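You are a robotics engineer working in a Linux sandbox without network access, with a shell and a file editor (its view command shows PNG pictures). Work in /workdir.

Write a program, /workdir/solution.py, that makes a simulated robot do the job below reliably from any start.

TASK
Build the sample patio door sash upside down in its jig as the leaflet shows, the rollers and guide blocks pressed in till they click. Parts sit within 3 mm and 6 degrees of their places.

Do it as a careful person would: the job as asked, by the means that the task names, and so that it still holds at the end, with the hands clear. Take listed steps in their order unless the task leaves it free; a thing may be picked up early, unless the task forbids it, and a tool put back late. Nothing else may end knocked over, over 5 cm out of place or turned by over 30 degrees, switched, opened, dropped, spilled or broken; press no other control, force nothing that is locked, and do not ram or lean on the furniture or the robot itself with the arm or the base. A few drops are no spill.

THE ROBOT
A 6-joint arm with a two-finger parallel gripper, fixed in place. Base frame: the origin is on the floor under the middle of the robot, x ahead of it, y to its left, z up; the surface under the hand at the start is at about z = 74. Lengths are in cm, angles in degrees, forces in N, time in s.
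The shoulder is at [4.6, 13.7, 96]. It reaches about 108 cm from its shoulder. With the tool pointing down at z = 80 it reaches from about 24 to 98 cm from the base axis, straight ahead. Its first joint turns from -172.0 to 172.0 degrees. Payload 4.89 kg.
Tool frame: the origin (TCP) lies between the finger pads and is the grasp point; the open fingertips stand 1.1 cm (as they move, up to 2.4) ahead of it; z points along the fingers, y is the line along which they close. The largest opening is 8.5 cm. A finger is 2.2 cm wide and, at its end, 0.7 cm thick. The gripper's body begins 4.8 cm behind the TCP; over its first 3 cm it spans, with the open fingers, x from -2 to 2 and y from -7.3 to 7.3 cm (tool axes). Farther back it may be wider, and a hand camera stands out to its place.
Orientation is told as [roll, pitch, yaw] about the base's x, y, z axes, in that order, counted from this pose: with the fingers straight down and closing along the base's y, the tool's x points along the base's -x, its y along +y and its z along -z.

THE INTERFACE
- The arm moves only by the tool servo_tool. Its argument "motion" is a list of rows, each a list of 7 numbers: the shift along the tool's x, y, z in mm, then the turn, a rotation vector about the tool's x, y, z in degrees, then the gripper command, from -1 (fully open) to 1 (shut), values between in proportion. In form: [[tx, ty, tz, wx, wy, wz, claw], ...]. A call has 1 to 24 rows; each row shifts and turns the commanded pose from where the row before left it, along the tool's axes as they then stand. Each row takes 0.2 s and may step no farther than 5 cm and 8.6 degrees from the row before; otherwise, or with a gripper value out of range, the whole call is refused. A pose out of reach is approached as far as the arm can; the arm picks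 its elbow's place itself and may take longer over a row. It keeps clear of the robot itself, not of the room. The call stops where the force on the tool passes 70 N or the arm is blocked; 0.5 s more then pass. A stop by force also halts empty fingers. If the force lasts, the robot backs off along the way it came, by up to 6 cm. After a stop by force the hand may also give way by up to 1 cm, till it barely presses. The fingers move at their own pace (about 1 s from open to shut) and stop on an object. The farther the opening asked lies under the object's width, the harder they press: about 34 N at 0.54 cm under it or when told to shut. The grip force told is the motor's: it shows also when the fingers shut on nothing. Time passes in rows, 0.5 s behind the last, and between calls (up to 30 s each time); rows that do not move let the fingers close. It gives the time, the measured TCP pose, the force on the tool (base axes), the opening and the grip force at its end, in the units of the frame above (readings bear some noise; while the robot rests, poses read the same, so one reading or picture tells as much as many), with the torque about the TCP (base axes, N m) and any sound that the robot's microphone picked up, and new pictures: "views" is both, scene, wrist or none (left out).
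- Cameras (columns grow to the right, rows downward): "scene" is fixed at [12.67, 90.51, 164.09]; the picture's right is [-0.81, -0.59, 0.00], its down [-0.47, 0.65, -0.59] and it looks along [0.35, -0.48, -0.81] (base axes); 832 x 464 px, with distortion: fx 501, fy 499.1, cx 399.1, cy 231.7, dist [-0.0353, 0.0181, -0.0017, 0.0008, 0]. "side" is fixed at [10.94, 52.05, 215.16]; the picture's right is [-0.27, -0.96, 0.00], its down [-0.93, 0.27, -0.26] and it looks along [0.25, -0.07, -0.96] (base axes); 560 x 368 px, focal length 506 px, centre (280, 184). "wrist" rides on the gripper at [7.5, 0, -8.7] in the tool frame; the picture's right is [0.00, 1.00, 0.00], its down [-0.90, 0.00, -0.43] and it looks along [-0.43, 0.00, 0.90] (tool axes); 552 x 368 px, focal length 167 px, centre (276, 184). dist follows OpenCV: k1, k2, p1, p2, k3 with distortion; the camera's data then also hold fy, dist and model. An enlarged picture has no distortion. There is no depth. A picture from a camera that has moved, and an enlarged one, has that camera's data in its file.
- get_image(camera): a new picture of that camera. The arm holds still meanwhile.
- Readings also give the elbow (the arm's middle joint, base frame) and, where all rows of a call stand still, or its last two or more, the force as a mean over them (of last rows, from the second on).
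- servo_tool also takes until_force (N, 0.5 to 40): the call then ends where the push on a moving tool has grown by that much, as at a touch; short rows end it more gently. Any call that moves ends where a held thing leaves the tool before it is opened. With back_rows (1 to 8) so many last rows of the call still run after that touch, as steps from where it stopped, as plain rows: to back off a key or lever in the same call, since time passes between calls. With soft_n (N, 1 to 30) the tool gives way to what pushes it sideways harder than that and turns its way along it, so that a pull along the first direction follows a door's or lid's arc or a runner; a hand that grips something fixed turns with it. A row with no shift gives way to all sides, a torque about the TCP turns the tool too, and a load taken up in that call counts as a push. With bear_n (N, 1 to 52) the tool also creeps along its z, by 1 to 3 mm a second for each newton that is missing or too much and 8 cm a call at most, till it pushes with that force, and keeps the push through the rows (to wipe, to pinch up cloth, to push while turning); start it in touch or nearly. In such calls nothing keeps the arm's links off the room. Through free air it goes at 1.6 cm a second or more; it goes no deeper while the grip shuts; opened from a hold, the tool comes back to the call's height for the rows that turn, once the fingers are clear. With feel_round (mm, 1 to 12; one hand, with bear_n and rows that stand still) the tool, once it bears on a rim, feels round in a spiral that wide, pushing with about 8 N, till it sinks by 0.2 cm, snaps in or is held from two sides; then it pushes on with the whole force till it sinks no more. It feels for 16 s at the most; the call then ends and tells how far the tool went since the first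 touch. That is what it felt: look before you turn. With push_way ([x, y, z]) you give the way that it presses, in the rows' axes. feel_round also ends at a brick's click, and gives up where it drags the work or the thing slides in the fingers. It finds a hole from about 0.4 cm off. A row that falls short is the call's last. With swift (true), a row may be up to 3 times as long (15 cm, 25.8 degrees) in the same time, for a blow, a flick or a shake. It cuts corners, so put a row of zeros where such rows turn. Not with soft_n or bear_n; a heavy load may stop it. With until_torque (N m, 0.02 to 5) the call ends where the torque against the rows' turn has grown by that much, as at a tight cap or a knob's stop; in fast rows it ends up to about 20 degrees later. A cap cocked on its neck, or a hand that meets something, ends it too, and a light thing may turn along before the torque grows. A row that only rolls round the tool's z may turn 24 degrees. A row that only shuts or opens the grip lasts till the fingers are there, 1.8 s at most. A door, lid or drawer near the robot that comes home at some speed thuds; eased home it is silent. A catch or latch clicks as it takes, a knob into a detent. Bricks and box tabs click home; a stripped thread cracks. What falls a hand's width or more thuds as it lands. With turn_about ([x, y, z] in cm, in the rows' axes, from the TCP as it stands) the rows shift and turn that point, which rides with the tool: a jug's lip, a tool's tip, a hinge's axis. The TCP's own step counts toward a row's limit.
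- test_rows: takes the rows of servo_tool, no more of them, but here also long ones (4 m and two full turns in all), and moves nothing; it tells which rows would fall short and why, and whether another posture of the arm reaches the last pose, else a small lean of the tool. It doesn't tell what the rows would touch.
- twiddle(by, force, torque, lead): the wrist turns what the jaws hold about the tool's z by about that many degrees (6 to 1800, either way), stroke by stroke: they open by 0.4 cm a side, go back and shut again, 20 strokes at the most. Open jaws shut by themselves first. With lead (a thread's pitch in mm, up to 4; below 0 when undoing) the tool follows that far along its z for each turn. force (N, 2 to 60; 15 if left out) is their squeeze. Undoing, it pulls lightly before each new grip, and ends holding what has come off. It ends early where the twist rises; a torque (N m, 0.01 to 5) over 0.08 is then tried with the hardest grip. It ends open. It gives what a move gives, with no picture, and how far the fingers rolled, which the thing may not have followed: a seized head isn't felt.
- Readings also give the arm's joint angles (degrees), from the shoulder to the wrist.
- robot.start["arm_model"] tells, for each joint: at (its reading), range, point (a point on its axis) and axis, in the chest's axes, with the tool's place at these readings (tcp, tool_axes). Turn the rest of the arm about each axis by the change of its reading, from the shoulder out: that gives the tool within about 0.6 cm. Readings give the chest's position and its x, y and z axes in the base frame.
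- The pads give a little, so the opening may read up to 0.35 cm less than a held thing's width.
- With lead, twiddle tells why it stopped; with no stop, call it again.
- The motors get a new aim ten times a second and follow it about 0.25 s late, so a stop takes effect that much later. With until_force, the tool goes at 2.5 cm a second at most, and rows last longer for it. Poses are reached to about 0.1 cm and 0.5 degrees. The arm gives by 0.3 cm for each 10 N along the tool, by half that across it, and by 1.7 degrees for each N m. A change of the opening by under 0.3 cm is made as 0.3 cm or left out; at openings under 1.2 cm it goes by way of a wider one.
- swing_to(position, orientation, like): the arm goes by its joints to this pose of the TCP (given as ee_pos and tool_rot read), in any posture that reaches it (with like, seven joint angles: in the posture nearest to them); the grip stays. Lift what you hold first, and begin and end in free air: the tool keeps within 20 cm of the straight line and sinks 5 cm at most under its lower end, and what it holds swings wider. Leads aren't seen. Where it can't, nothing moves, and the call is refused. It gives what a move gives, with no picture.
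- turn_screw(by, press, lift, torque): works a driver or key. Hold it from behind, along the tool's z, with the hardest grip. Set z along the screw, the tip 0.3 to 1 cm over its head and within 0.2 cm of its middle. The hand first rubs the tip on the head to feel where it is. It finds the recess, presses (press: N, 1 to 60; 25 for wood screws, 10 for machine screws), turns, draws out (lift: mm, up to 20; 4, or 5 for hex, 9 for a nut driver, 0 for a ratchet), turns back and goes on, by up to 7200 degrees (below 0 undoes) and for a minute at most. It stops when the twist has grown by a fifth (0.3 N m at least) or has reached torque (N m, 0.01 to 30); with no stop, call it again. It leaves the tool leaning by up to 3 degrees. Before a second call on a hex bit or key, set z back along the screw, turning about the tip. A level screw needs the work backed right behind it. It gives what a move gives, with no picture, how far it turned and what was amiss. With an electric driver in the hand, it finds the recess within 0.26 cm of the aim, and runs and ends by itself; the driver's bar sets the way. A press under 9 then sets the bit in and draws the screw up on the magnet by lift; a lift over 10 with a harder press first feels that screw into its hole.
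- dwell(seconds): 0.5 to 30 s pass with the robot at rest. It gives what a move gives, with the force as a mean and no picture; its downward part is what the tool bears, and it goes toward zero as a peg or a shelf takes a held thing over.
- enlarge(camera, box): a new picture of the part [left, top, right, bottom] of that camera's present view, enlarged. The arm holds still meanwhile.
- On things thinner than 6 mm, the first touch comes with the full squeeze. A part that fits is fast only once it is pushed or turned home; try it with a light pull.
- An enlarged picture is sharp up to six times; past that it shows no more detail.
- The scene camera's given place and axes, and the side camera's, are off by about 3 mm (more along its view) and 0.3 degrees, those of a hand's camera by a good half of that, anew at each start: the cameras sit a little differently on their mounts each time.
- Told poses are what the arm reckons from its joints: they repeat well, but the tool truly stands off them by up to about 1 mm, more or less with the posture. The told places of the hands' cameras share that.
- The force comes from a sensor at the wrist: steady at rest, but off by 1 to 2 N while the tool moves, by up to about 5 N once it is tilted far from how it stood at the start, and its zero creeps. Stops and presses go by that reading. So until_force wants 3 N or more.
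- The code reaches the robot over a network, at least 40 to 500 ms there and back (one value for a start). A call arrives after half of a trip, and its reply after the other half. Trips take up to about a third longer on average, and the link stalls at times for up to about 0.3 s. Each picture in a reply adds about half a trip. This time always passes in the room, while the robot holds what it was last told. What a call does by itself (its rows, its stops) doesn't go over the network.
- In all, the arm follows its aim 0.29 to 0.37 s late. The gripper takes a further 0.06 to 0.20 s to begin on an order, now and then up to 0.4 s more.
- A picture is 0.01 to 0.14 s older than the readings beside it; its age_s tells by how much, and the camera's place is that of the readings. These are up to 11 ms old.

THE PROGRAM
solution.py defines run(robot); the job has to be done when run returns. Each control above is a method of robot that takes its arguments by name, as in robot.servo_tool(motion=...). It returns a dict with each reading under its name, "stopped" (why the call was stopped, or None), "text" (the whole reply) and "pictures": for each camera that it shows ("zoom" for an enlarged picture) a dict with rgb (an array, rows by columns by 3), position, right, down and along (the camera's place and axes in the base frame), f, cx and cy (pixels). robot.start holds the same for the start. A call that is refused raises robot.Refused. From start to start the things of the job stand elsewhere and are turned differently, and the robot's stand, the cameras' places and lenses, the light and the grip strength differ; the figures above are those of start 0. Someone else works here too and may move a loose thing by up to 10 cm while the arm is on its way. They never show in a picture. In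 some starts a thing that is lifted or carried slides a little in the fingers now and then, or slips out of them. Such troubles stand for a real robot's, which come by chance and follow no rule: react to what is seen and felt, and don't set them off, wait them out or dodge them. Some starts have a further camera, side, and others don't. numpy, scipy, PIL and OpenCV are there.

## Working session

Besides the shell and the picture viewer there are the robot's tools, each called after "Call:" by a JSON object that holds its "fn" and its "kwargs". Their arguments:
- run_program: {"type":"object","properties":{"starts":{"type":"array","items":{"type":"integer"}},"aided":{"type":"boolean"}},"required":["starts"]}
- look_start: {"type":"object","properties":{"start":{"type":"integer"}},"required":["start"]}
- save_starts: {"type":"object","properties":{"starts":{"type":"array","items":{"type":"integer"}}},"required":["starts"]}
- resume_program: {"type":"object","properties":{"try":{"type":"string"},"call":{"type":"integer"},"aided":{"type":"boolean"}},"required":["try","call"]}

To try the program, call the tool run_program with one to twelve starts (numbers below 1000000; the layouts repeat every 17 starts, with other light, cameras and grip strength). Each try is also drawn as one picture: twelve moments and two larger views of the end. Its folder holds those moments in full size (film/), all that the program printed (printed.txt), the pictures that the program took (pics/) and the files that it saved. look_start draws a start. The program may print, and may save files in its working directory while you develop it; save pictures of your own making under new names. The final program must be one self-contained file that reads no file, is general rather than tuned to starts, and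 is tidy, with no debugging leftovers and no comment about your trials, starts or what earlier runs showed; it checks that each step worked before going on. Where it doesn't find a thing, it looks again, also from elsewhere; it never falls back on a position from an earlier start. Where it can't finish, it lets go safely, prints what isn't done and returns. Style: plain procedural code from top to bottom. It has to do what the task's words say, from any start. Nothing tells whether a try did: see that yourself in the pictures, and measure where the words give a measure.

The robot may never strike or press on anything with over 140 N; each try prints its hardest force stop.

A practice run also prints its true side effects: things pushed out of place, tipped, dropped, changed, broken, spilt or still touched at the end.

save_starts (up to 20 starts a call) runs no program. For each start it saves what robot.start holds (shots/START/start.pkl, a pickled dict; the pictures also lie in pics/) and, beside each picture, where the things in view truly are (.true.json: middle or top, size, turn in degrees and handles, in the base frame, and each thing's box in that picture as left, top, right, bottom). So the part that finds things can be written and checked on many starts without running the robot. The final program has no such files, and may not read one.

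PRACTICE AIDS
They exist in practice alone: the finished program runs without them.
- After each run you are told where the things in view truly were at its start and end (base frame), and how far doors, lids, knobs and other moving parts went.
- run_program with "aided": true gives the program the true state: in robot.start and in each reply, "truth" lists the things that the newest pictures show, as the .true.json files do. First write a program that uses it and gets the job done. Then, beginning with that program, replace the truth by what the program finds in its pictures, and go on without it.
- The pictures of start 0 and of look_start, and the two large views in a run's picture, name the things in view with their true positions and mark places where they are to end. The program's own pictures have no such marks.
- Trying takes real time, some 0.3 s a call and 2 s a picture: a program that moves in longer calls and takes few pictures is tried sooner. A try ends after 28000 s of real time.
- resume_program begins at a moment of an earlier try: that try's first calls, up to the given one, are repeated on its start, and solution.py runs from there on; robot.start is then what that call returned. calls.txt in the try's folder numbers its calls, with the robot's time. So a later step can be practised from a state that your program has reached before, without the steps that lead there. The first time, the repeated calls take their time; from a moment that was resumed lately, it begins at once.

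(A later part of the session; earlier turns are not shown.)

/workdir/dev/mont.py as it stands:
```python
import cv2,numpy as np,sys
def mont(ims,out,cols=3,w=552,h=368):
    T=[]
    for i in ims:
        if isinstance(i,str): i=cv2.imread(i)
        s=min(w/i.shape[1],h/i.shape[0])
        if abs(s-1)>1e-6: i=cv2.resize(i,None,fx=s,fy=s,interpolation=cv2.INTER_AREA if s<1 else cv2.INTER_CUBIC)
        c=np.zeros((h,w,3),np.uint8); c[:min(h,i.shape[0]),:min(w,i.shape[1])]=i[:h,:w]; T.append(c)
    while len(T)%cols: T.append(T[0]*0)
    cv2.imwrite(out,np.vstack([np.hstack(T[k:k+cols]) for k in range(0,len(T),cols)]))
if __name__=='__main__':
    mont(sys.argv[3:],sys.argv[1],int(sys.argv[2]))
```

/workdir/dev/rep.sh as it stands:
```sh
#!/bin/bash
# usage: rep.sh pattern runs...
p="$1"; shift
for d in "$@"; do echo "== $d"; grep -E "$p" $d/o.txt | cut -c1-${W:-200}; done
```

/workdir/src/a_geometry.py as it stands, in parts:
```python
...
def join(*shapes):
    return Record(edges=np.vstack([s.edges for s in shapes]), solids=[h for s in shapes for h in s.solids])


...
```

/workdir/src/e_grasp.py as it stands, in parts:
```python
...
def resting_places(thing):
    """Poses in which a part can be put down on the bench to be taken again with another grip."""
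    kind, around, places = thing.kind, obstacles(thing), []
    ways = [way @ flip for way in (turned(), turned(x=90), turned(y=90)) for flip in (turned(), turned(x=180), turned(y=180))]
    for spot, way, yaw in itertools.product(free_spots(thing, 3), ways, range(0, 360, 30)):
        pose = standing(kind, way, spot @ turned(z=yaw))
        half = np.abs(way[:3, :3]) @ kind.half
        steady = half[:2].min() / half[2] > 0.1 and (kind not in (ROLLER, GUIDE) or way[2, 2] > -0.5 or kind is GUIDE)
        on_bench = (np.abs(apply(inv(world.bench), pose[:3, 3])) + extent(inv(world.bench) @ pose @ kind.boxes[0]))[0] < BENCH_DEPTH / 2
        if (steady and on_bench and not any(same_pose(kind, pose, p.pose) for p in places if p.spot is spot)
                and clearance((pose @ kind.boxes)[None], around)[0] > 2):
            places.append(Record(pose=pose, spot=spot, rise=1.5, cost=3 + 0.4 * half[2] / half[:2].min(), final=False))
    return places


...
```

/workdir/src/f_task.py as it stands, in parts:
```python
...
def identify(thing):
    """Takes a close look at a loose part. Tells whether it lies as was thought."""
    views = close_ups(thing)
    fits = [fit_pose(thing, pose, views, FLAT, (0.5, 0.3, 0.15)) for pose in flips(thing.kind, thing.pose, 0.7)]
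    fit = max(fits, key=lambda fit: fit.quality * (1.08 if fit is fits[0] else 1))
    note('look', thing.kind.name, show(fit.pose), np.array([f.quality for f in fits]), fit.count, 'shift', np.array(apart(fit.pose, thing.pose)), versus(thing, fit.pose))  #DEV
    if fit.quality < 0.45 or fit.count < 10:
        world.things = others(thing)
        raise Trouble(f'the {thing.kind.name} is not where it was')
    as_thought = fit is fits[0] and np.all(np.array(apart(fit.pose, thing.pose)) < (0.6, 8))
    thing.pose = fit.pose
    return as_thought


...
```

```bash
cd /workdir && cat dev/hooks.py dev/build.py dev/lib.py dev/t6.py dev/t3.py; sed -n 1,60p runs/023_start3/o.txt | cut -c1-220
```

```text
import time as _time, warnings; warnings.filterwarnings("ignore", "Gimbal")
np.set_printoptions(precision=2, suppress=True, linewidth=200)
_log = Record(f=None, t0=_time.process_time())
def note(*a):
    if _log.f is None: _log.f = open('o.txt', 'w', buffering=1)
    print('[%.0f]' % (_time.process_time() - _log.t0), *[('%.2f' % v if isinstance(v, float) else v) for v in a], file=_log.f)
def brief(r):
    ex = [l for l in r['text'].split('\n') if l.split(':')[0] not in ('time','ee_pos','tool_rot','ft_force','torque','gripper_width','gripper_force','joint angles','elbow','chest position','chest axes','mean force',"joints allow a turn about the tool's z of") and not l.startswith('stopped')]
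    return 't%s %s %s F%s w%s %s %s' % (r['time'], r['ee_pos'], r['tool_rot'], r['ft_force'], r['gripper_width'], (r['stopped'] or '')[:90], ' '.join(ex))
def show(T):
    return '%s %s' % (np.round(T[:3, 3], 2), np.round(Rotation.from_matrix(T[:3, :3]).as_euler('xyz', degrees=True), 1))
def keep(name, obj):
    import pickle; pickle.dump(obj, open(name + '.pkl', 'wb'))
_TN={'head rail':'head rail','corner peg':'corner peg','stile':'sash stile','pane':'acrylic pane','roller rail':'roller rail','dust seal':'dust seal','roller':'sash roller','guide block':'guide block','pane holder':'pane holder'}
def versus(thing, pose):
    c = [t for t in (getattr(world, 'truth', None) or []) if t['name'] == _TN.get(thing.kind.name)]
    if not c: return ''
    t = min(c, key=lambda t: norm(t['centre'] - pose[:3, 3]))
    return 'ERR %s yaw %.1f/%s tilt %.1f/%s' % (np.round(pose[:3, 3] - t['centre'], 2), np.degrees(np.arctan2(pose[1, 0], pose[0, 0])), t['yaw'], np.degrees(np.arccos(min(1, abs(pose[2, 2])))), t['tilt'])
class Counted:
    def __init__(s, r, n=0): s.r = r; s.n = n; s.start = r.start; s.Refused = r.Refused
    def __getattr__(s, k):
        f = getattr(s.r, k)
        def g(**a):
            s.n += 1; out = f(**a)
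            if isinstance(out, dict) and out.get('truth'): world.truth = out['truth']
            return out
        return g
def _kinds(): return {k.name: k for k in (HEAD_RAIL, ROLLER_RAIL, PEG, STILE, PANE, ROLLER, GUIDE, SEAL, JIG, HOLDER, LEAFLET)}
def dump(tag):
    import pickle
    K = {id(k): n for n, k in _kinds().items()}; K.update({id(s): i for i, s in enumerate(STEPS)})
    class P(pickle.Pickler):
        def persistent_id(s, o):
            if isinstance(o, Record) and id(o) in K: return K[id(o)]
            if isinstance(o, np.ndarray) and o.size > 50000: return 'none'
    P(open('s_%03d.pkl' % robot.n, 'wb')).dump((vars(arm), vars(world), robot.n)); note('DUMP', robot.n, tag)
def restore(path):
    import pickle
    class U(pickle.Unpickler):
        def persistent_load(s, n): return None if n == 'none' else STEPS[n] if isinstance(n, int) else _kinds()[n]
    a, w, n = U(open(path, 'rb')).load(); vars(arm).update(a); vars(world).update(w)
    for kind, _ in STOCK[2:]: kind.grips = grips_of(kind)
    return n
def off(t):
    c = [u for u in (getattr(world, 'truth', None) or []) if u['name'] == _TN.get(t.kind.name)]
    return c and t.kind is not HOLDER and 0.4 < min(norm(u['centre'] - t.pose[:3, 3]) for u in c) < 6
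def resume(the_robot, path):
    global robot
    robot = Counted(the_robot, restore(path))
import sys,glob,re
final='--final' in sys.argv; args=[a for a in sys.argv[1:] if not a.startswith('--')]
out='solution.py'
for a in sys.argv:
    if a.startswith('--out='): out=a[6:]
src=''.join(open(f).read() for f in sorted(glob.glob('/workdir/src/*.py')))
if final: src=''.join(l for l in src.splitlines(True) if not l.rstrip().endswith('#DEV'))
else: src+=open('/workdir/dev/hooks.py').read()+''.join('\n\n'+open(a).read() for a in args)
open('/workdir/'+out,'w').write(src); compile(src,out,'exec'); print(out,len(src.splitlines()),'lines')
import sys,glob,pickle,json,os
sys.path.insert(0,'/workdir/dev')
for _f in sorted(glob.glob('/workdir/src/*.py'))+['/workdir/dev/hooks.py']: exec(compile(open(_f).read(),_f,'exec'))
def note(*a): print(*[('%.2f' % v if isinstance(v, float) else v) for v in a])
from mont import mont
arm.opening=8.52; arm.mount_error=np.eye(4); world.scene_error=np.eye(4); arm.shoulder=np.array([6,0,96.]); arm.load=None; world.top=74.
def load(f,on_hand=True,opening=8.52):
    p=json.load(open(f.replace('.png','.json'))); p['rgb']=cv2.imread(f)[...,::-1]; v=view_of(p,on_hand); v.opening=opening; return v
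def start(s): return pickle.load(open(f'/workdir/shots/{s}/start.pkl','rb'))
def truth(s): return json.load(open(f'/workdir/shots/{s%17}/pics/000_scene.true.json'))['things']
def bgr(i): return np.ascontiguousarray(np.nan_to_num(i).clip(0,255).astype('u1')[...,::-1])
def zooms(d): return [load(f) for f in sorted(glob.glob(d+'/pics/*zoom.png')) if abs(json.load(open(f.replace('.png','.json')))['position'][2]-74)<62]
def drawbox(im,v,B,col=(0,0,255),k=1):
    C=np.array(list(itertools.product((-1,1),repeat=3)),float); uv=(project(v,apply(B,C))+.5)*k-.5
    for i in range(8):
        for j in range(i):
            if np.abs(C[i]-C[j]).sum()==2: cv2.line(im,tuple((uv[i]*16).astype(int)),tuple((uv[j]*16).astype(int)),col,1,cv2.LINE_AA,4)
def draw(v,items,k=2,crop=None,gain=1):
    im=cv2.resize(bgr(255*(v.image/255)**(1/gain)),None,fx=k,fy=k,interpolation=cv2.INTER_CUBIC); P=[]
    for s,T in items:
        m=edge_profiles(v,camera_of(v),s,T,.1,[])
        if not m: continue
        for p,a in zip(m.pixels,m.across):
            t=a[::-1]*[1,-1]*1.2; P.append(p)
            cv2.line(im,*[tuple(np.round(((q+.5)*k-.5)*16).astype(int)) for q in (p-t,p+t)],(0,0,255),1,cv2.LINE_AA,4)
    if crop and P:
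        lo=np.maximum((np.min(P,0)-crop)*k,0).astype(int); hi=((np.max(P,0)+crop)*k).astype(int); im=im[lo[1]:hi[1],lo[0]:hi[0]]
    return im
world.things=[]
STARTS=(17,1,2,3,5,6,9,11,12,13,32)
NAMES={'head rail':HEAD_RAIL,'corner peg':PEG,'sash stile':STILE,'acrylic pane':PANE,'roller rail':ROLLER_RAIL,'dust seal':SEAL,'sash roller':ROLLER,'guide block':GUIDE}
def true_things(s):
    out=[]
    for t in truth(s):
        if t['name'] in NAMES:
            k=NAMES[t['name']]; out.append(Record(kind=k,built=False,pose=frame(t['centre'],(0,0,t['yaw']))@(turned(x=90) if k is ROLLER else turned())))
    return out
KINDS={k.name:k for k in (HEAD_RAIL,ROLLER_RAIL,PEG,STILE,PANE,ROLLER,GUIDE,SEAL,JIG,HOLDER,LEAFLET)}
def load_world(s):
    w=pickle.load(open(glob.glob(f'/workdir/runs/01[67]_start{s}/w.pkl')[0],'rb'))
    world.things=[Record(kind=KINDS[n],pose=p,built=n=='jig',quality=q,merit=m) for n,p,q,m in w['things']]
    world.bench=w['bench']; world.top=w['top']; arm.mount_error=w['mount']; arm.aim=w['aim']; arm.load=None; arm.opening=8.52
    world.jig=[t for t in world.things if t.kind is JIG][0]; world.jig.place=np.eye(4); world.built={'jig':world.jig}
    world.keep_out=keep_out_around(world.bench)
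def fake_build(step,thing=None):
    thing=thing or [t for t in world.things if t.kind is step.kind and not t.built][0]
    thing.pose=goal_of(step); thing.place=step.place; thing.built=True; world.built[step.name]=thing
def all_grips():
    for kind,_ in STOCK[2:]: kind.grips=grips_of(kind)
exec(open('/workdir/dev/lib.py').read())
import time
all_grips()
lean=lambda T:round(np.degrees(np.arccos(np.clip(-T[2,2],-1,1))))
for s in map(int,sys.argv[2:]):
    load_world(s)
    for st in STEPS[:int(sys.argv[1])]: fake_build(st)
    for st in STEPS[int(sys.argv[1]):]:
      for k in range(4):
        t0=time.time()
        p=first_with_a_way(sorted((p for t in world.things if t.kind is st.kind and not t.built for p in plans_for(t,goals_of(st))),key=lambda p:p.cost))
        if not p: print(s,st.name,'NO PLAN'); fake_build(st); break
        t=p.thing
        if p.cost>6 or st.kind is ROLLER: print(s,st.name,'%.1f'%p.cost,'lean',lean(t.pose@p.tool),lean(p.goal.pose@p.tool),'w',p.width,'short %.1f'%p.goal.short if p.goal.final else show(p.goal.pose),'%.1fs'%(time.time()-t0))
        t.pose=p.goal.pose; arm.aim=raised(t.pose@p.tool,6)
        if p.goal.final: fake_build(st,t); break
exec(open('/workdir/dev/lib.py').read())
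_note=note
def note(*a):
    if a[0]=='calibration' or VERB: _note(*a)
VERB='-v' in sys.argv
for s in [int(a) for a in sys.argv[1:] if a!='-v']:
    load_world(s); bench=world.bench; world.things=[]; arm.mount_error=np.eye(4); world.top=74.; bench[2,3]=74
    V=zooms(glob.glob(f'/workdir/runs/01[67]_start{s}')[0]); S=V[:-4]
    for v in S: v.colours=colour_maps(v)
    find_leaflet(S); search([JIG],S); world.jig=world.things[-1]; world.jig.built=True
    calibrate(V); world.top=world.jig.pose[2,3]; bench[2,3]=world.top
    search_all(S); world.truth=[dict(t,centre=np.array(t['centre'])) for t in truth(s)]
    bad=[(k.name,'missing') for k,_ in STOCK if missing(k)]
    for t in world.things:
        c=[u for u in world.truth if u['name']==_TN.get(t.kind.name)]
        if not c or t.kind is HOLDER: continue
        u=min(c,key=lambda u:norm(u['centre']-t.pose[:3,3])); e=norm(u['centre']-t.pose[:3,3]); dy=(np.degrees(np.arctan2(t.pose[1,0],t.pose[0,0]))-u['yaw'])
        per=90 if t.kind in (PEG,GUIDE) else 360 if t.kind is STILE else 180
        dy=(dy+per/2)%per-per/2; up=t.pose[2,2]
        if e>.3 or abs(dy)>4 or (t.kind in (GUIDE,SEAL,HEAD_RAIL,ROLLER_RAIL) and up<.9) or t.quality<.6: bad.append('%s e%.2f yaw%.0f up%.1f q%.2f'%(t.kind.name,e,dy,up,t.quality))
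    print(s,show(world.jig.pose),bad,flush=True)
[3] bench 1.14 [76. 33. 74.] [0. 0. 0.]
[3]   servo 7  t4.8 [61.49, 5.82, 111.34] [7.8, -25.3, -1.6] F[-0.7, -0.5, 0.3] w8.53  
[3]   servo 8  t7.3 [82.4, 4.05, 106.49] [8.7, 6.7, 0.6] F[-0.3, 0.4, 1.1] w8.53  
[3]   servo 7  t10.6 [82.68, 25.58, 106.46] [4.5, 7.3, 0.5] F[0.1, -0.3, 0.7] w8.53  
[3]   servo 9  t14.3 [61.51, 29.02, 111.36] [1.1, -25.3, -0.3] F[-0.4, -1.8, 0.0] w8.53  
[3]   servo 7  t16.6 [61.48, 52.35, 111.36] [-5.6, -25.4, 1.4] F[-0.4, -1.1, 0.0] w8.53  
[3]   servo 6  t18.8 [76.52, 43.4, 107.76] [6.6, -3.3, 0.0] F[-0.4, -0.5, 1.1] w8.53  
[3]   servo 5  t21.7 [72.01, 57.48, 108.95] [9.5, -10.4, -0.7] F[-0.4, -0.6, 0.4] w8.53  
[3]   servo 6  t23.9 [58.6, 67.38, 112.0] [-4.0, -28.7, 1.1] F[-0.1, -1.2, 0.1] w8.53  
[5]    cand jig [73.66 32.52 74.  ] [ 0.  0. 90.] 0.69 0.40 1
[5]   servo 16  t30.6 [72.31, 25.1, 93.27] [0.0, 0.0, -99.8] F[0.0, -0.4, 0.7] w8.53  
[5]   servo 13  t34.2 [78.99, 29.63, 93.94] [4.1, -4.7, -15.1] F[-0.8, -0.3, 0.4] w8.53  
[5]   servo 13  t37.8 [76.16, 39.5, 93.2] [0.0, -0.1, 70.0] F[-0.5, -0.1, 1.2] w8.53  
[5]   servo 13  t41.4 [66.83, 35.66, 93.25] [-0.2, 0.0, 155.1] F[0.5, -0.4, 0.3] w8.53  
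[7] calibration [ 0.05  0.04 -0.34  0.09  0.16 -0.2  -0.01  0.02 -0.06  0.29] 0.81
[7]    cand pane holder [78.92 62.31 73.94] [ 0.   0.  90.9] 0.83 0.38 1
[18]    cand pane [78.72 62.32 81.44] [-2.4  0.2 90.7] 0.80 0.52 1
[18]    cand roller rail [60.25 30.44 76.14] [ 0.   0.  98.6] 0.87 0.50 1
[18]    cand head rail [58.82 56.78 75.54] [  0.   0. 114.] 0.85 0.49 1
[18]    cand stile [69.89 14.26 79.94] [   0.     0.  -145.3] 0.85 0.47 2
[18]    cand stile [68.56  8.3  79.94] [-180.     0.   174.6] 0.80 0.43 1
[18]    cand pane [54.33 60.17 82.64] [-114.7   90.     0. ] 0.37 0.05 0
[23]    cand corner peg [71.57 55.51 76.44] [ 0.   0.  13.6] 0.81 0.58 4
[23]    cand corner peg [70.8  63.67 76.44] [ 0.  0. 59.] 0.82 0.57 3
[23]    cand guide block [68.03 21.83 75.04] [  0.   0. 100.] 0.80 0.51 2
[23]    cand roller [68.95 -2.23 74.64] [90.   0.  -0.7] 0.81 0.50 2
[23]    cand dust seal [91.75 24.91 75.14] [ 0.   0.  91.8] 0.81 0.49 1
[23]    cand roller [80.98 12.14 74.64] [-90.    0.   67.8] 0.82 0.48 1
[23]    cand guide block [59.94 16.02 75.04] [ 0.  -0.  89.1] 0.75 0.47 1
[23]    cand corner peg [53.48 39.18 76.44] [ 0.   0.  75.5] 0.82 0.46 2
[23]    cand corner peg [83.7  52.67 76.44] [ 0.  0. 80.] 0.74 0.40 1
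[23]    cand corner peg [ 82.28 -14.56  74.74] [90.   0.  24.5] 0.47 0.08 0
[23]    cand dust seal [75.98 83.09 75.14] [ 0.   0.  10.8] 0.37 0.07 0
[23]    cand dust seal [66.51 75.46 74.64] [90.   0.  36.8] 0.35 0.06 0
[23] STEP head rail 1.31 pick [58.82 56.78 76.74] [180.   0. -66.] place [73.52 32.55 77.54] [-180.    0.  -90.] 2.60 True
[23]   servo 1  t61.9 [66.83, 35.66, 93.24] [-0.2, -0.1, 155.1] F[0.5, -0.3, 0.6] w4.65  
[24]   servo 8  t64.2 [58.74, 56.74, 82.01] [-0.2, -0.1, 114.0] F[0.3, 0.0, 1.1] w4.65  
[24]   servo 3  t65.6 [58.75, 56.72, 82.04] [0.3, -0.1, 114.1] F[-0.1, -0.5, 0.6] w4.65  
[24] look head rail [58.83 56.76 75.54] [180.   0. 114.] [0.8  0.93 0.6  0.6 ] 70 shift [  0.02 180.  ] ERR [ 0.03  0.06 -0.06] yaw 114.0/114.0 tilt 0.0/0
[26] STEP head rail 18.88 pick [59.07 56.22 77.18] [-180.   30.  -66.] place [61.    6.36 86.04] [180. -60.  90.] 2.60 False
[26]   servo 1  t68.9 [58.75, 56.72, 82.04] [0.3, -0.1, 114.1] F[-0.3, -0.2, 0.6] w4.65  
[26]   servo 8  t71.3 [60.1, 53.83, 81.72] [-0.5, -29.9, 114.0] F[-1.3, 0.5, 2.5] w4.65  
[26]   servo 3  t72.6 [60.09, 53.81, 81.7] [-0.3, -30.1, 114.1] F[-0.9, 0.8, 1.9] w4.65  
[26] look head rail [58.78 56.8  75.54] [180.    0.  114.2] [0.79 0.82 0.49 0.49] 96 shift [0.06 0.2 ] ERR [-0.02  0.1  -0.06] yaw 114.2/114.0 tilt 0.0/0
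[26]   servo 3  t74.2 [60.02, 53.78, 81.71] [0.1, -30.0, 113.9] F[-0.9, 0.5, 1.6] w4.65  
[26]   servo 11 {'until_force': 8} t77.2 [58.99, 56.16, 77.14] [0.2, -30.0, 113.9] F[-0.7, 0.7, 1.9] w4.65  
[26]   servo 1  t78.8 [59.0, 56.15, 77.17] [0.2, -30.0, 113.9] F[-0.5, 0.9, 2.2] w2.6  
[26]   servo 2  t80.0 [58.96, 56.14, 78.65] [0.2, -30.0, 113.9] F[-0.9, 1.0, -0.2] w2.6  
[26]   servo 24  t85.6 [65.58, 25.56, 96.17] [44.1, 10.8, 8.3] F[-0.9, 1.7, 0.3] w2.6  
[26]   servo 24  t91.2 [61.41, 6.06, 90.05] [0.4, 60.1, -89.8] F[-1.6, 1.4, 0.3] w2.6  
[26]   servo 2  t92.4 [61.01, 6.28, 87.57] [0.4, 60.1, -89.8] F[-1.7, 0.3, 0.9] w2.6  
[26]   servo 3  t93.7 [61.0, 6.31, 87.55] [0.6, 60.0, -89.6] F[-1.5, 1.2, 0.7] w2.6  
[26]   alt 0.99 0.99 [0.59 0.01] ERR [0.05 0.1  0.54] yaw 29.3/8.0 tilt 89.8/90
[26] hold head rail [-0.02  0.   -0.02] [-0.    0.18 -0.03] 0.99 50 ERR [ 0.06  0.11 -0.04] yaw 30.9/8.0 tilt 89.8/90
[26]   servo 3  t95.7 [60.92, 6.27, 86.65] [-0.2, 59.7, -90.1] F[-2.4, 0.9, 0.8] w2.6  
[26]   servo 5 {'until_force': 4} t97.4 [60.91, 6.3, 86.08] [-0.2, 59.8, -90.1] F[-2.1, 1.4, 3.0] w2.6 stopped in row 5: the force on the tool changed by as much as was asked; the commanded pos 
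[26]   servo 1  t98.7 [60.9, 6.3, 86.08] [-0.2, 59.8, -90.1] F[-2.2, 1.3, 2.5] w3.84  
[26]   servo 5  t100.5 [60.92, -1.49, 90.59] [-0.1, 59.8, -90.1] F[-1.5, 0.9, 2.4] w3.84  
[26]   servo 3  t101.9 [60.92, -1.48, 90.63] [0.2, 59.8, -89.7] F[-1.7, 1.4, 1.7] w3.84  
[26] look head rail [60.93  7.99 85.44] [-90.6  90.    0. ] [0.96 0.85 0.56 0.56] 98 shift [0.07 0.63] ERR [ 0.03  0.09 -0.06] yaw 90.6/-111.0 tilt 90.0/90
```

```bash
cd /workdir && python3 - <<'E'
import re
p='src/f_task.py'; s=open(p).read()
s=s.replace("fit = max(fits, key=lambda fit: fit.quality * (1.08 if fit is fits[0] else 1))","fit = max(fits, key=lambda fit: fit.evidence * (1.15 if fit is fits[0] else 1))")
s=s.replace("np.array([f.quality for f in fits]), fit.count, 'shift'","np.array([f.evidence for f in fits]).round(), float(fit.quality), fit.count, 'shift'")
open(p,'w').write(s)
p='src/e_grasp.py'; s=open(p).read()
s=s.replace("half[:2].min() / half[2] > 0.1 and","half[:2].min() / half[2] > 0.2 and")
open(p,'w').write(s)
p='dev/hooks.py'; s=open(p).read()
s=s.replace("' '.join(ex))","' '.join(ex) + (' KEYS %s' % [(k, r[k]) for k in r if k not in ('text','pictures','truth') and 'snap' in str(r[k])] if 'snap' in r['text'] else ''))")
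open(p,'w').write(s)
E
python3 dev/build.py
```

```text
solution.py 1447 lines
```

Call:
{"fn": "run_program", "kwargs": {"starts": [3,4], "aided": true}}

```text
start 3: the program ran to its end; ended at 733 s after 396 calls; force stops 0; side effects: none; picture: runs/024_start3/film.png
truly, at the start (base frame, cm): head rail middle [58.8, 56.7, 75.6], turned 114.0 degrees; corner peg middle [70.7, 63.6, 76.5], turned -122.0 degrees; corner peg middle [71.5, 55.5, 76.5], turned 103.0 degrees; corner peg middle [83.6, 52.6, 76.5], turned -9.0 degrees; corner peg middle [53.5, 39.1, 76.5], turned -105.0 degrees; sash stile middle [68.5, 8.3, 80.0], turned 175.0 degrees; sash stile middle [69.9, 14.2, 80.0], turned -145.0 degrees; acrylic pane middle [78.6, 62.2, 81.5], turned -89.0 degrees; roller rail middle [60.2, 30.4, 76.2], turned -81.0 degrees; dust seal middle [91.7, 24.9, 75.2], turned -89.0 degrees; sash roller middle [68.9, -2.2, 74.7], turned -1.0 degrees; guide block middle [68.0, 21.8, 75.1], turned -170.0 degrees; sash roller middle [81.0, 12.1, 74.7], turned -113.0 degrees; guide block middle [59.9, 16.0, 75.1], turned -91.0 degrees
truly, at the end (base frame, cm): head rail middle [73.5, 32.6, 76.4], turned 90.0 degrees; corner peg middle [73.6, 22.7, 89.9], turned -90.0 degrees; corner peg middle [73.5, 42.5, 77.9], turned 90.0 degrees; corner peg middle [73.5, 42.5, 89.9], turned -90.0 degrees; corner peg middle [73.5, 22.7, 77.9], turned 179.0 degrees; sash stile middle [73.6, 22.7, 84.0], turned 89.0 degrees; sash stile middle [73.5, 42.5, 84.0], turned -90.0 degrees; acrylic pane middle [73.6, 32.6, 83.9], turned -90.0 degrees; roller rail middle [73.5, 32.6, 92.2], turned -90.0 degrees; dust seal middle [91.7, 24.9, 75.2], turned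 -89.0 degrees; sash roller middle [73.5, 27.1, 93.9], turned 90.0 degrees; guide block middle [68.0, 21.8, 75.1], turned -170.0 degrees; sash roller middle [81.0, 12.1, 74.7], turned -113.0 degrees; guide block middle [59.9, 16.0, 75.1], turned -91.0 degrees; oil bottle middle [82.0, -14.3, 78.9], turned -90.0 degrees; track brush middle [78.7, -20.3, 78.3], turned -90.0 degrees
Stopped: the roller is not where it was
Not done: second roller, first guide block, second guide block, dust seal

start 4: the program ran to its end; ended at 672 s after 376 calls; force stops 0; side effects: none; picture: runs/024_start4/film.png
truly, at the start (base frame, cm): head rail middle [49.0, 65.0, 75.6], turned -90.0 degrees; corner peg middle [54.5, 54.0, 76.5], turned 97.0 degrees; corner peg middle [49.1, 44.4, 76.5], turned 99.0 degrees; corner peg middle [54.3, 49.4, 76.5], turned 150.0 degrees; corner peg middle [53.1, 66.3, 76.5], turned -58.0 degrees; sash stile middle [54.5, 0.2, 80.0], turned -97.0 degrees; sash stile middle [62.5, 11.9, 80.0], turned 66.0 degrees; acrylic pane middle [67.5, 68.9, 81.5], turned -92.0 degrees; roller rail middle [52.2, 30.0, 76.2], turned -77.0 degrees; dust seal middle [76.3, 19.9, 75.2], turned -165.0 degrees; sash roller middle [64.5, 19.1, 74.7], turned -144.0 degrees; guide block middle [53.6, 11.9, 75.1], turned -152.0 degrees; sash roller middle [47.6, 12.6, 74.7], turned 57.0 degrees; guide block middle [80.9, 25.0, 75.1], turned -139.0 degrees
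truly, at the end (base frame, cm): head rail middle [63.5, 37.5, 76.4], turned -90.0 degrees; corner peg middle [63.6, 47.3, 77.9], turned 90.0 degrees; corner peg middle [63.6, 27.5, 77.9], turned 90.0 degrees; corner peg middle [63.5, 47.3, 89.9], turned 180.0 degrees; corner peg middle [63.5, 27.5, 89.9], turned -90.0 degrees; sash stile middle [63.5, 47.4, 84.0], turned -90.0 degrees; sash stile middle [63.5, 27.5, 84.0], turned 90.0 degrees; acrylic pane middle [63.5, 37.4, 83.9], turned -90.0 degrees; roller rail middle [63.5, 37.4, 92.2], turned -90.0 degrees; dust seal middle [76.3, 19.9, 75.2], turned -165.0 degrees; sash roller middle [64.5, 19.1, 74.7], turned -144.0 degrees; guide block middle [54.5, 20.8, 75.1], turned -148.0 degrees; sash roller middle [63.5, 31.9, 93.9], turned 90.0 degrees; guide block middle [80.9, 25.0, 75.1], turned -139.0 degrees
Stopped: there is no way to take the second roller
Not done: second roller, first guide block, second guide block, dust seal
```

```bash
cd /workdir && W=190 dev/rep.sh 'STEP|TROUBLE|PRESS|KEYS|survey|placed' runs/024_start3 runs/024_start4 | sed -e 's/  */ /g'
```

```text
== runs/024_start3
[19] STEP head rail 1.31 pick [58.82 56.79 76.73] [180. 0. -66.] place [73.52 32.55 77.53] [-180. 0. -90.] 2.60 True
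[20] placed head rail [-0.01 -0.01 0.09] [-0.01 0.13 0.32] 0.79 138 ERR [0.02 0.09 0.03] yaw 90.4/90.0 tilt 0.1/0
[22] STEP first lower peg 1.58 pick [53.48 39.18 79.63] [180. 0. -14.4] place [73.57 22.67 81.03] [-180. 0. -89.7] 1.60 True
[22] placed first lower peg [0. 0.01 0.11] [-0.03 0.16 0.06] 0.90 60 ERR [0.08 0.11 0.04] yaw 90.3/-180.0 tilt 0.2/0
[24] STEP second lower peg 2.17 pick [71.1 55.4 79.71] [180. -15. 13.8] place [73.02 42.49 81.11] [180. -15. 0.2] 1.60 True
[25] placed second lower peg [ 0.02 -0.03 0. ] [ 0.1 -0.13 0.03] 0.88 48 ERR [ 0.04 0.1 -0.06] yaw 90.3/91.0 tilt 0.2/0
[25] STEP first stile 1.27 pick [68.55 8.31 84.49] [-180. 0. -95.6] place [73.52 22.73 88.49] [ 180. 0. -179.7] 3.20 True
[28] placed first stile [-0.03 -0.04 0.07] [ 0.14 0.03 -0.13] 0.86 314 ERR [0.09 0.06 0.01] yaw 90.2/90.0 tilt 0.1/0
[28] STEP second stile 1.03 pick [69.88 14.25 84.53] [ 180. 0. -145.3] place [73.52 42.5 88.53] [180. 0. -89.7] 2.60 True
[31] placed second stile [-0.05 -0.01 0.07] [-0.07 -0.09 -0.05] 0.86 437 ERR [0.03 0.06 0. ] yaw -89.7/-90.0 tilt 0.1/0
[32] STEP pane 3.23 pick [78.48 61.71 87.63] [177.3 -29.8 92. ] place [73.54 31.96 90.04] [180. -30. 90.6] 0.60 True
[32] placed pane [0.02 0.01 0.09] [ 0.19 0.05 -0.29] 0.88 41 ERR [-0.04 0.09 0.03] yaw 90.2/-90.0 tilt 0.2/0
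[33] STEP first upper peg 2.24 pick [70.55 63.27 79.71] [180. -15. 58.9] place [73.64 22.19 93.11] [180. -15. 90.2] 1.60 True
[35] placed first upper peg [-0.01 0.01 0.05] [-0.06 0.02 0.01] 0.84 48 ERR [ 0.04 -0.01 -0.01] yaw 90.2/-90.0 tilt 0.1/0
[35] STEP second upper peg 3.09 pick [83.23 52.76 79.71] [-180. 15. 170.] place [73.46 42.97 93.11] [180. 15. 90.2] 1.60 True
[36] placed second upper peg [0.01 0. 0.08] [-0.03 -0.17 0. ] 0.92 60 ERR [0.02 0.03 0.02] yaw 90.2/-90.0 tilt 0.2/0
[36] STEP roller rail 1.28 pick [60.24 30.45 77.33] [180. 0. 98.6] place [73.58 32.6 93.33] [180. 0. 90.4] 2.60 True
[37] placed roller rail [0.03 0.03 0.1 ] [ 0.11 -0.02 -0.1 ] 0.88 129 ERR [0.01 0.03 0.04] yaw 90.3/-90.0 tilt 0.1/0
[48] STEP first roller 13.06 pick [68.93 -2.83 76.44] [-180. -0. 89.2] place [71.84 27.14 95.64] [-0.3 90. 0. ] 5.00 True
[54] placed first roller [0. 0.02 0.01] [-0.01 0.01 0.01] 0.86 12 ERR [-0.02 0.07 -0.15] yaw 90.2/90.0 tilt 0.0/0
[54] PRESS first roller 7 0.07
[54] servo 14 {'until_force': 20} t469.4 [73.4, 27.13, 98.04] [-0.1, 0.2, 90.1] F[0.3, 0.3, 2.2] w0.0 stopped in row 9: the force on the tool changed by as much as was asked; the commanded
[54] PRESS first roller 20 -0.07 True
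[60] STEP second roller 13.25 pick [80.42 12.35 76.44] [180. 0. -22.] place [71.64 38.15 95.64] [-0.2 90. 0. ] 5.00 True
[60] TROUBLE the roller is not where it was
[62] survey: missing [] []
[67] STEP second roller 13.50 pick [80.43 12.35 76.44] [180. -0. -22.] place [71.64 38.15 95.64] [-0.2 90. 0. ] 5.00 True
[68] TROUBLE the roller is not where it was
[69] survey: missing [] []
[75] STEP second roller 13.49 pick [80.43 12.36 76.44] [180. -0. -22.4] place [71.64 38.15 95.64] [-0.2 90. 0. ] 5.00 True
[75] TROUBLE the roller is not where it was
[77] survey: missing [] []
[82] STEP second roller 13.50 pick [80.44 12.39 76.44] [180. 0. -23.] place [71.64 38.15 95.64] [-0.2 90. 0. ] 5.00 True
[83] TROUBLE the roller is not where it was
[84] survey: missing [] []
[87] STEP second roller 13.50 pick [80.44 12.36 76.44] [180. -0. -22.] place [71.64 38.15 95.64] [-0.2 90. 0. ] 5.00 True
[87] TROUBLE the roller is not where it was
[88] survey: missing [] []
[92] STEP second roller 13.49 pick [80.45 12.35 76.44] [180. 0. -22.1] place [71.64 38.15 95.64] [-0.2 90. 0. ] 5.00 True
[92] TROUBLE the roller is not where it was
[94] survey: missing [] []
[98] STEP second roller 13.50 pick [80.45 12.4 76.44] [180. 0. -23.1] place [71.64 38.15 95.64] [-0.2 90. 0. ] 5.00 True
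[98] TROUBLE the roller is not where it was
== runs/024_start4
[18] STEP head rail 5.29 pick [49. 62.13 76.79] [180. 0. 90.] place [63.5 34.62 77.59] [180. 0. 90.] 2.60 True
[19] placed head rail [ 0. -0.03 -0.02] [-0. 0.15 0. ] 0.77 160 ERR [-0.01 0.05 -0.02] yaw 89.9/-90.0 tilt 0.1/0
[21] STEP first lower peg 1.41 pick [49.05 44.53 79.69] [180. 0. 98.6] place [63.48 27.64 81.09] [180. 0. 89.9] 1.60 True
[22] placed first lower peg [0.03 0.01 0.12] [-0.03 -0.16 -0.08] 0.87 63 ERR [0.02 0.14 0.12] yaw 89.8/90.0 tilt 0.2/0
[24] STEP second lower peg 1.41 pick [54.54 54.09 79.69] [180. 0. 97.7] place [63.53 47.43 81.09] [180. 0. 89.9] 1.60 True
[25] placed second lower peg [-0.02 0.05 0.18] [-0.1 0.09 0.07] 0.88 63 ERR [-0.01 0.18 0.18] yaw 89.9/90.0 tilt 0.1/0
[25] STEP first stile 0.98 pick [62.54 11.97 84.59] [180. 0. 65.9] place [63.47 27.63 88.59] [180. 0. 89.9] 2.60 True
[29] placed first stile [-0.02 -0.06 0.06] [-0.04 -0.06 0.28] 0.85 438 ERR [0.09 0.08 0.06] yaw 90.2/90.0 tilt 0.1/0
[29] STEP second stile 1.05 pick [54.44 0.32 84.59] [-180. 0. 83.2] place [63.53 47.44 88.59] [180. 0. 89.9] 2.60 True
[31] placed second stile [0.03 0.04 0.07] [0.02 0.15 0.05] 0.85 302 ERR [0.05 0.09 0.07] yaw -90.0/-90.0 tilt 0.2/0
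[31] STEP pane 1.63 pick [67.3 68.69 87.82] [177.5 -14.9 88.5] place [63.51 37.17 90.23] [180. -15. 89.8] 0.60 True
[32] placed pane [-0.03 -0.01 -0.12] [-0.36 -0.03 -0.17] 0.77 41 ERR [ 0.07 0.19 -0.12] yaw 89.7/-90.0 tilt 0.4/0
[33] STEP first upper peg 1.47 pick [53.04 66.4 79.69] [180. -0. 122.] place [63.48 27.54 93.09] [180. 0. 90.1] 1.60 True
[34] placed first upper peg [0.02 0.05 0.14] [-0.08 0.02 -0.07] 0.84 63 ERR [0.01 0.11 0.13] yaw 90.0/-90.0 tilt 0.1/0
[35] STEP second upper peg 1.51 pick [54.27 49.55 79.69] [180. 0. 60.5] place [63.52 47.45 93.09] [180. 0. 90.] 1.60 True
[36] placed second upper peg [0.03 0.06 0.16] [-0.04 0.13 -0.13] 0.88 63 ERR [-0.06 0.08 0.16] yaw 89.8/180.0 tilt 0.1/0
[36] STEP roller rail 1.24 pick [52.23 30.08 77.39] [180. 0. 103.1] place [63.45 37.49 93.39] [180. 0. 89.6] 2.60 True
[38] placed roller rail [0.02 0.05 0.1 ] [0.05 0.19 0.28] 0.85 132 ERR [-0.03 0.14 0.1 ] yaw 89.9/-90.0 tilt 0.2/0
[50] STEP first roller 13.13 pick [48.1 12.32 76.5 ] [-180. -0. 145.4] place [61.66 32.05 95.7 ] [ 0.1 90. 0. ] 5.00 True
[50] TROUBLE the roller is not where it was
[52] survey: missing [] []
[63] STEP first roller 13.17 pick [48.1 12.32 76.5 ] [180. -0. 146.1] place [61.66 32.05 95.7 ] [ 0.1 90. 0. ] 5.00 True
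[68] placed first roller [-0.01 -0.04 0.24] [-0.03 -0.01 -0.02] 0.83 14 ERR [0.11 0.12 0.14] yaw 89.9/90.0 tilt 0.0/0
[68] PRESS first roller 7 0.06
[68] servo 14 {'until_force': 20} t509.8 [63.46, 31.99, 98.09] [-0.1, 0.0, 89.8] F[0.7, 0.7, 1.4] w0.0 stopped in row 10: the force on the tool changed by as much as was asked; the command
[68] PRESS first roller 20 -0.08 True
[73] TROUBLE there is no way to take the second roller
[75] survey: missing [] []
[80] TROUBLE there is no way to take the second roller
[81] survey: missing [] []
[86] TROUBLE there is no way to take the second roller
[86] survey: missing [] []
[92] TROUBLE there is no way to take the second roller
[92] survey: missing [] []
[96] TROUBLE there is no way to take the second roller
[96] survey: missing [] []
[100] TROUBLE there is no way to take the second roller
[100] survey: missing [] []
[104] TROUBLE there is no way to take the second roller
```

```bash
cd /workdir && grep -E 'KEYS' runs/024_start3/o.txt | head -2 | cut -c170-; grep -n 'look roller' runs/024_start3/o.txt runs/024_start4/o.txt | cut -c1-200; grep DUMP runs/024_start[34]/o.txt | head -40 | awk -F: '{print $2}' | tr '\n' ';'; grep -A42 'STEP first roller' runs/024_start3/o.txt | cut -c1-170| sed -e 's/  */ /g'; ls runs/024_start3/pics | tail -70 | head -30 | tr '\n' ' '
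```

```text
 asked; the commanded pos heard: snap KEYS [('heard', 'snap')]
runs/024_start3/o.txt:245:[37] look roller rail [60.28 30.44 76.14] [ 0.   0.  98.6] [72. 36.] 0.86 129 shift [0.04 0.  ] ERR [ 0.08  0.04 -0.06] yaw 98.6/-81.0 tilt 0.0/0
runs/024_start3/o.txt:271:[49] look roller [68.97 -2.24 74.64] [90.   0.  -0.6] [22.  7.  5.] 0.48 121 shift [0.04 0.2 ] ERR [ 0.07 -0.04 -0.06] yaw -0.6/-1.0 tilt 90.0/90
runs/024_start3/o.txt:346:[60] look roller [81.02 12.17 74.64] [-90.    0.   67.6] [12.  0. -2.] 0.40 121 shift [0.06 0.44] ERR [ 0.02  0.07 -0.06] yaw 67.6/-113.0 tilt 90.0/90
runs/024_start3/o.txt:368:[68] look roller [81.03 12.16 74.64] [-90.    0.   68.4] [17. -1. -1.] 0.44 121 shift [0.05 0.41] ERR [ 0.03  0.06 -0.06] yaw 68.4/-113.0 tilt 90.0/90
runs/024_start3/o.txt:390:[75] look roller [81.03 12.16 74.64] [-90.  -0.  68.] [14. -0.  1.] 0.41 121 shift [0.05 0.41] ERR [ 0.03  0.06 -0.06] yaw 68.0/-113.0 tilt 90.0/90
runs/024_start3/o.txt:412:[83] look roller [81.01 12.16 74.64] [-90.    0.   67.9] [15. -3.  1.] 0.42 121 shift [0.01 0.93] ERR [ 0.01  0.06 -0.06] yaw 67.9/-113.0 tilt 90.0/90
runs/024_start3/o.txt:434:[87] look roller [81.02 12.15 74.64] [-90.    0.   68.4] [18. -4.  2.] 0.45 121 shift [0.03 0.4 ] ERR [ 0.02  0.05 -0.06] yaw 68.4/-113.0 tilt 90.0/90
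runs/024_start3/o.txt:455:[92] look roller [81.01 12.16 74.64] [-90.    0.   67.7] [14. -3.  4.] 0.42 121 shift [0.03 0.2 ] ERR [ 0.01  0.06 -0.06] yaw 67.7/-113.0 tilt 90.0/90
runs/024_start3/o.txt:477:[98] look roller [80.97 12.18 74.64] [-90.    0.   67.9] [10. -2.  5.] 0.39 121 shift [0.04 0.98] ERR [-0.03  0.08 -0.06] yaw 67.9/-113.0 tilt 90.0/90
runs/024_start4/o.txt:245:[36] look roller rail [52.25 30.06 76.2 ] [  0.    0.  103.1] [72. 35.] 0.84 134 shift [0.02 0.  ] ERR [ 0.05  0.06 -0.  ] yaw 103.1/-77.0 tilt 0.0/0
runs/024_start4/o.txt:271:[50] look roller [47.67 12.64 74.7 ] [90.   0.  56.4] [18.  3. -2.] 0.45 121 shift [0.07 1.04] ERR [ 0.07  0.04 -0.  ] yaw 56.4/57.0 tilt 90.0/90
runs/024_start4/o.txt:292:[63] look roller [47.65 12.63 74.7 ] [90.   0.  56.5] [20.  5.  3.] 0.47 121 shift [0.05 0.4 ] ERR [ 0.05  0.03 -0.  ] yaw 56.5/57.0 tilt 90.0/90
[20] DUMP 43 head rail;[22] DUMP 62 first lower peg;[25] DUMP 81 second lower peg;[28] DUMP 104 first stile;[31] DUMP 126 second stile;[32] DUMP 147 pane;[35] DUMP 167 first upper peg;[36] DUMP 187 second upper peg;[37] DUMP 206 roller rail;[54] DUMP 259 first roller;[60] DUMP 263 trouble;[62] DUMP 280 recovered;[68] DUMP 285 trouble;[69] DUMP 302 recovered;[75] DUMP 307 trouble;[77] DUMP 324 recovered;[83] DUMP 329 trouble;[84] DUMP 346 recovered;[87] DUMP 351 trouble;[88] DUMP 368 recovered;[92] DUMP 373 trouble;[94] DUMP 390 recovered;[98] DUMP 395 trouble;[19] DUMP 44 head rail;[22] DUMP 63 first lower peg;[25] DUMP 82 second lower peg;[29] DUMP 104 first stile;[31] DUMP 127 second stile;[32] DUMP 147 pane;[34] DUMP 167 first upper peg;[36] DUMP 186 second upper peg;[38] DUMP 205 roller rail;[50] DUMP 209 trouble;[52] DUMP 226 recovered;[68] DUMP 273 first roller;[73] DUMP 273 trouble;[75] DUMP 290 recovered;[80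] DUMP 290 trouble;[81] DUMP 307 recovered;[86] DUMP 307 trouble;[48] STEP first roller 13.06 pick [68.93 -2.83 76.44] [-180. -0. 89.2] place [71.84 27.14 95.64] [-0.3 90. 0. ] 5.00 True
[48] servo 1 t381.1 [73.52, 32.56, 99.1] [0.3, -0.4, -89.8] F[-0.1, -0.2, 0.4] w7.04 
[49] servo 17 t385.4 [68.96, -2.85, 80.35] [-0.1, 0.0, -90.6] F[0.2, -0.7, 0.5] w7.04 
[49] servo 3 t386.7 [68.95, -2.86, 80.38] [-0.1, 0.0, -90.7] F[-0.2, 0.0, 0.6] w7.04 
[49] look roller [68.97 -2.24 74.64] [90. 0. -0.6] [22. 7. 5.] 0.48 121 shift [0.04 0.2 ] ERR [ 0.07 -0.04 -0.06] yaw -0.6/-1.0 tilt 90.0/90
[49] servo 3 t388.5 [68.96, -2.86, 80.42] [-0.1, 0.0, -90.5] F[0.3, -0.3, 0.3] w7.04 
[49] servo 8 {'until_force': 8} t390.8 [68.99, -2.87, 76.4] [-0.1, 0.0, -90.5] F[-0.5, -0.3, 1.1] w7.04 
[49] servo 1 t393.0 [68.98, -2.87, 76.41] [-0.2, 0.1, -90.5] F[-0.2, -0.2, 1.2] w4.99 
[49] servo 2 t394.2 [68.95, -2.86, 77.91] [-0.1, 0.0, -90.5] F[-0.2, -0.5, 0.0] w4.99 
[49] servo 24 t400.0 [77.76, 15.73, 98.02] [28.8, -54.6, -41.2] F[-1.1, -1.7, -1.2] w4.99 
[49] servo 13 t403.3 [71.77, 27.09, 98.81] [56.6, -89.9, -56.1] F[-0.5, -2.4, -1.8] w4.99 
[49] servo 3 t404.7 [71.78, 27.08, 98.77] [-8.7, -89.9, 9.2] F[-0.9, -2.6, -1.7] w4.99 
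[50] alt 0.82 0.82 [0.01 0.07] ERR [0.17 0.08 0.15] yaw 90.4/91.0 tilt 6.2/0
[50] hold roller [-0.09 0. 0. ] [ 0.01 5.92 -0.02] 0.82 135 ERR [0.16 0.08 0.15] yaw 90.4/91.0 tilt 6.1/0
[50] base roller rail [-0.2 -0. 0. ] 0.19 0.96 76 ERR [-0.19 0.05 -0.06] yaw 90.1/-90.0 tilt 0.0/0
[50] servo 1 t407.0 [71.48, 27.09, 98.03] [176.9, -83.6, -177.1] F[-1.3, -2.6, -1.4] w4.99 
[50] servo 3 t408.3 [71.47, 27.04, 96.89] [179.4, -83.7, -179.2] F[-0.8, -2.5, -1.6] w4.99 
[50] servo 9 {'until_force': 5} t410.9 [71.5, 27.04, 95.91] [179.3, -83.7, -179.0] F[-1.0, -2.9, -1.8] w4.99 
[50] ENTRY first roller (0, 0, 0) 0.62
[50] servo 3 {'until_force': 10} t412.5 [71.49, 27.05, 95.64] [179.3, -83.7, -179.1] F[-0.3, -2.2, -0.9] w4.99 stopped in row 3: the force on the tool changed by as muc
[50] MISS 1.46 short 1.20
[50] servo 3 t413.9 [71.5, 27.03, 97.68] [179.2, -83.7, -179.0] F[-1.1, -3.0, -2.1] w4.99 
[50] servo 3 t415.2 [71.51, 27.03, 97.65] [177.0, -84.1, -176.8] F[-0.6, -2.7, -2.3] w4.99 
[51] alt 0.76 0.78 [0.3 1.77] ERR [0.38 0.09 0.36] yaw 90.2/90.0 tilt 1.9/6
[51] hold roller [-0.04 -0.01 0.04] [ 0. -0.11 0.07] 0.76 104 ERR [0.17 0.1 0.15] yaw 90.2/90.0 tilt 0.3/6
[51] base roller rail [0.08 0. 0. ] 0.13 0.99 78 ERR [-0.11 0.05 -0.06] yaw 90.2/-90.0 tilt 0.0/0
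[51] servo 1 t417.4 [71.52, 27.02, 98.01] [-179.0, -83.8, 179.2] F[-0.4, -2.5, -2.1] w4.99 
[51] servo 3 t418.8 [71.5, 27.08, 96.88] [-176.8, -83.8, 177.0] F[-0.8, -2.7, -2.0] w4.99 
[51] servo 9 {'until_force': 5} t421.3 [71.53, 27.1, 95.86] [-177.0, -83.8, 177.3] F[-0.1, -2.9, -0.8] w4.99 
[51] ENTRY first roller (0, 0, 0) 0.63
[51] servo 3 {'until_force': 10} t422.9 [71.51, 27.05, 95.63] [-178.6, -83.3, 178.8] F[-0.2, -2.8, -0.6] w4.99 stopped in row 3: the force on the tool changed by as muc
[51] MISS 1.49 short 1.20
[51] servo 3 t424.3 [71.52, 27.07, 97.69] [-179.6, -84.0, 179.8] F[-0.8, -2.5, -2.2] w4.99 
[51] servo 3 t425.7 [71.53, 27.08, 97.69] [-178.3, -84.1, 178.5] F[0.1, -2.7, -2.1] w4.99 
[52] alt 0.75 0.77 [0.03 0.16] ERR [0.17 0.04 0.16] yaw 90.2/90.0 tilt 0.2/6
[52] hold roller [ 0. -0. -0.01] [0. 0.07 0.02] 0.75 107 ERR [0.19 0.04 0.18] yaw 90.2/90.0 tilt 0.1/6
[52] base roller rail [-0.02 -0. 0. ] 0.01 0.99 78 ERR [-0.03 0.05 -0.06] yaw 90.2/-90.0 tilt 0.0/0
[52] servo 1 t427.7 [71.5, 27.31, 97.99] [-178.3, -84.1, 178.5] F[-0.8, -2.8, -1.4] w4.99 
[52] servo 3 t429.1 [71.49, 27.3, 96.89] [-179.0, -84.2, 179.2] F[-0.5, -2.2, -1.8] w4.99 
[52] servo 8 {'until_force': 5} t430.9 [71.51, 27.17, 96.53] [-179.0, -84.2, 179.2] F[-0.6, -2.8, -2.2] w4.99 stopped in row 6: the force on the tool changed by as much
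[52] ENTRY first roller (0.15, 0, 0) -0.04
[52] servo 2 t432.1 [71.47, 27.28, 97.69] [-179.1, -84.2, 179.3] F[-0.6, -2.6, -2.0] w4.99 
[52] servo 3 t433.4 [71.47, 27.28, 97.69] [-179.5, -84.0, 179.8] F[-0.7, -2.7, -2.0] w4.99 
356_zoom.json 356_zoom.png 358_zoom.json 358_zoom.png 360_zoom.json 360_zoom.png 362_zoom.json 362_zoom.png 364_zoom.json 364_zoom.png 367_zoom.json 367_zoom.png 369_zoom.json 369_zoom.png 374_zoom.json 374_zoom.png 377_zoom.json 377_zoom.png 380_zoom.json 380_zoom.png 382_zoom.json 382_zoom.png 384_zoom.json 384_zoom.png 386_zoom.json 386_zoom.png 388_zoom.json 388_zoom.png 390_zoom.json 390_zoom.png 
```

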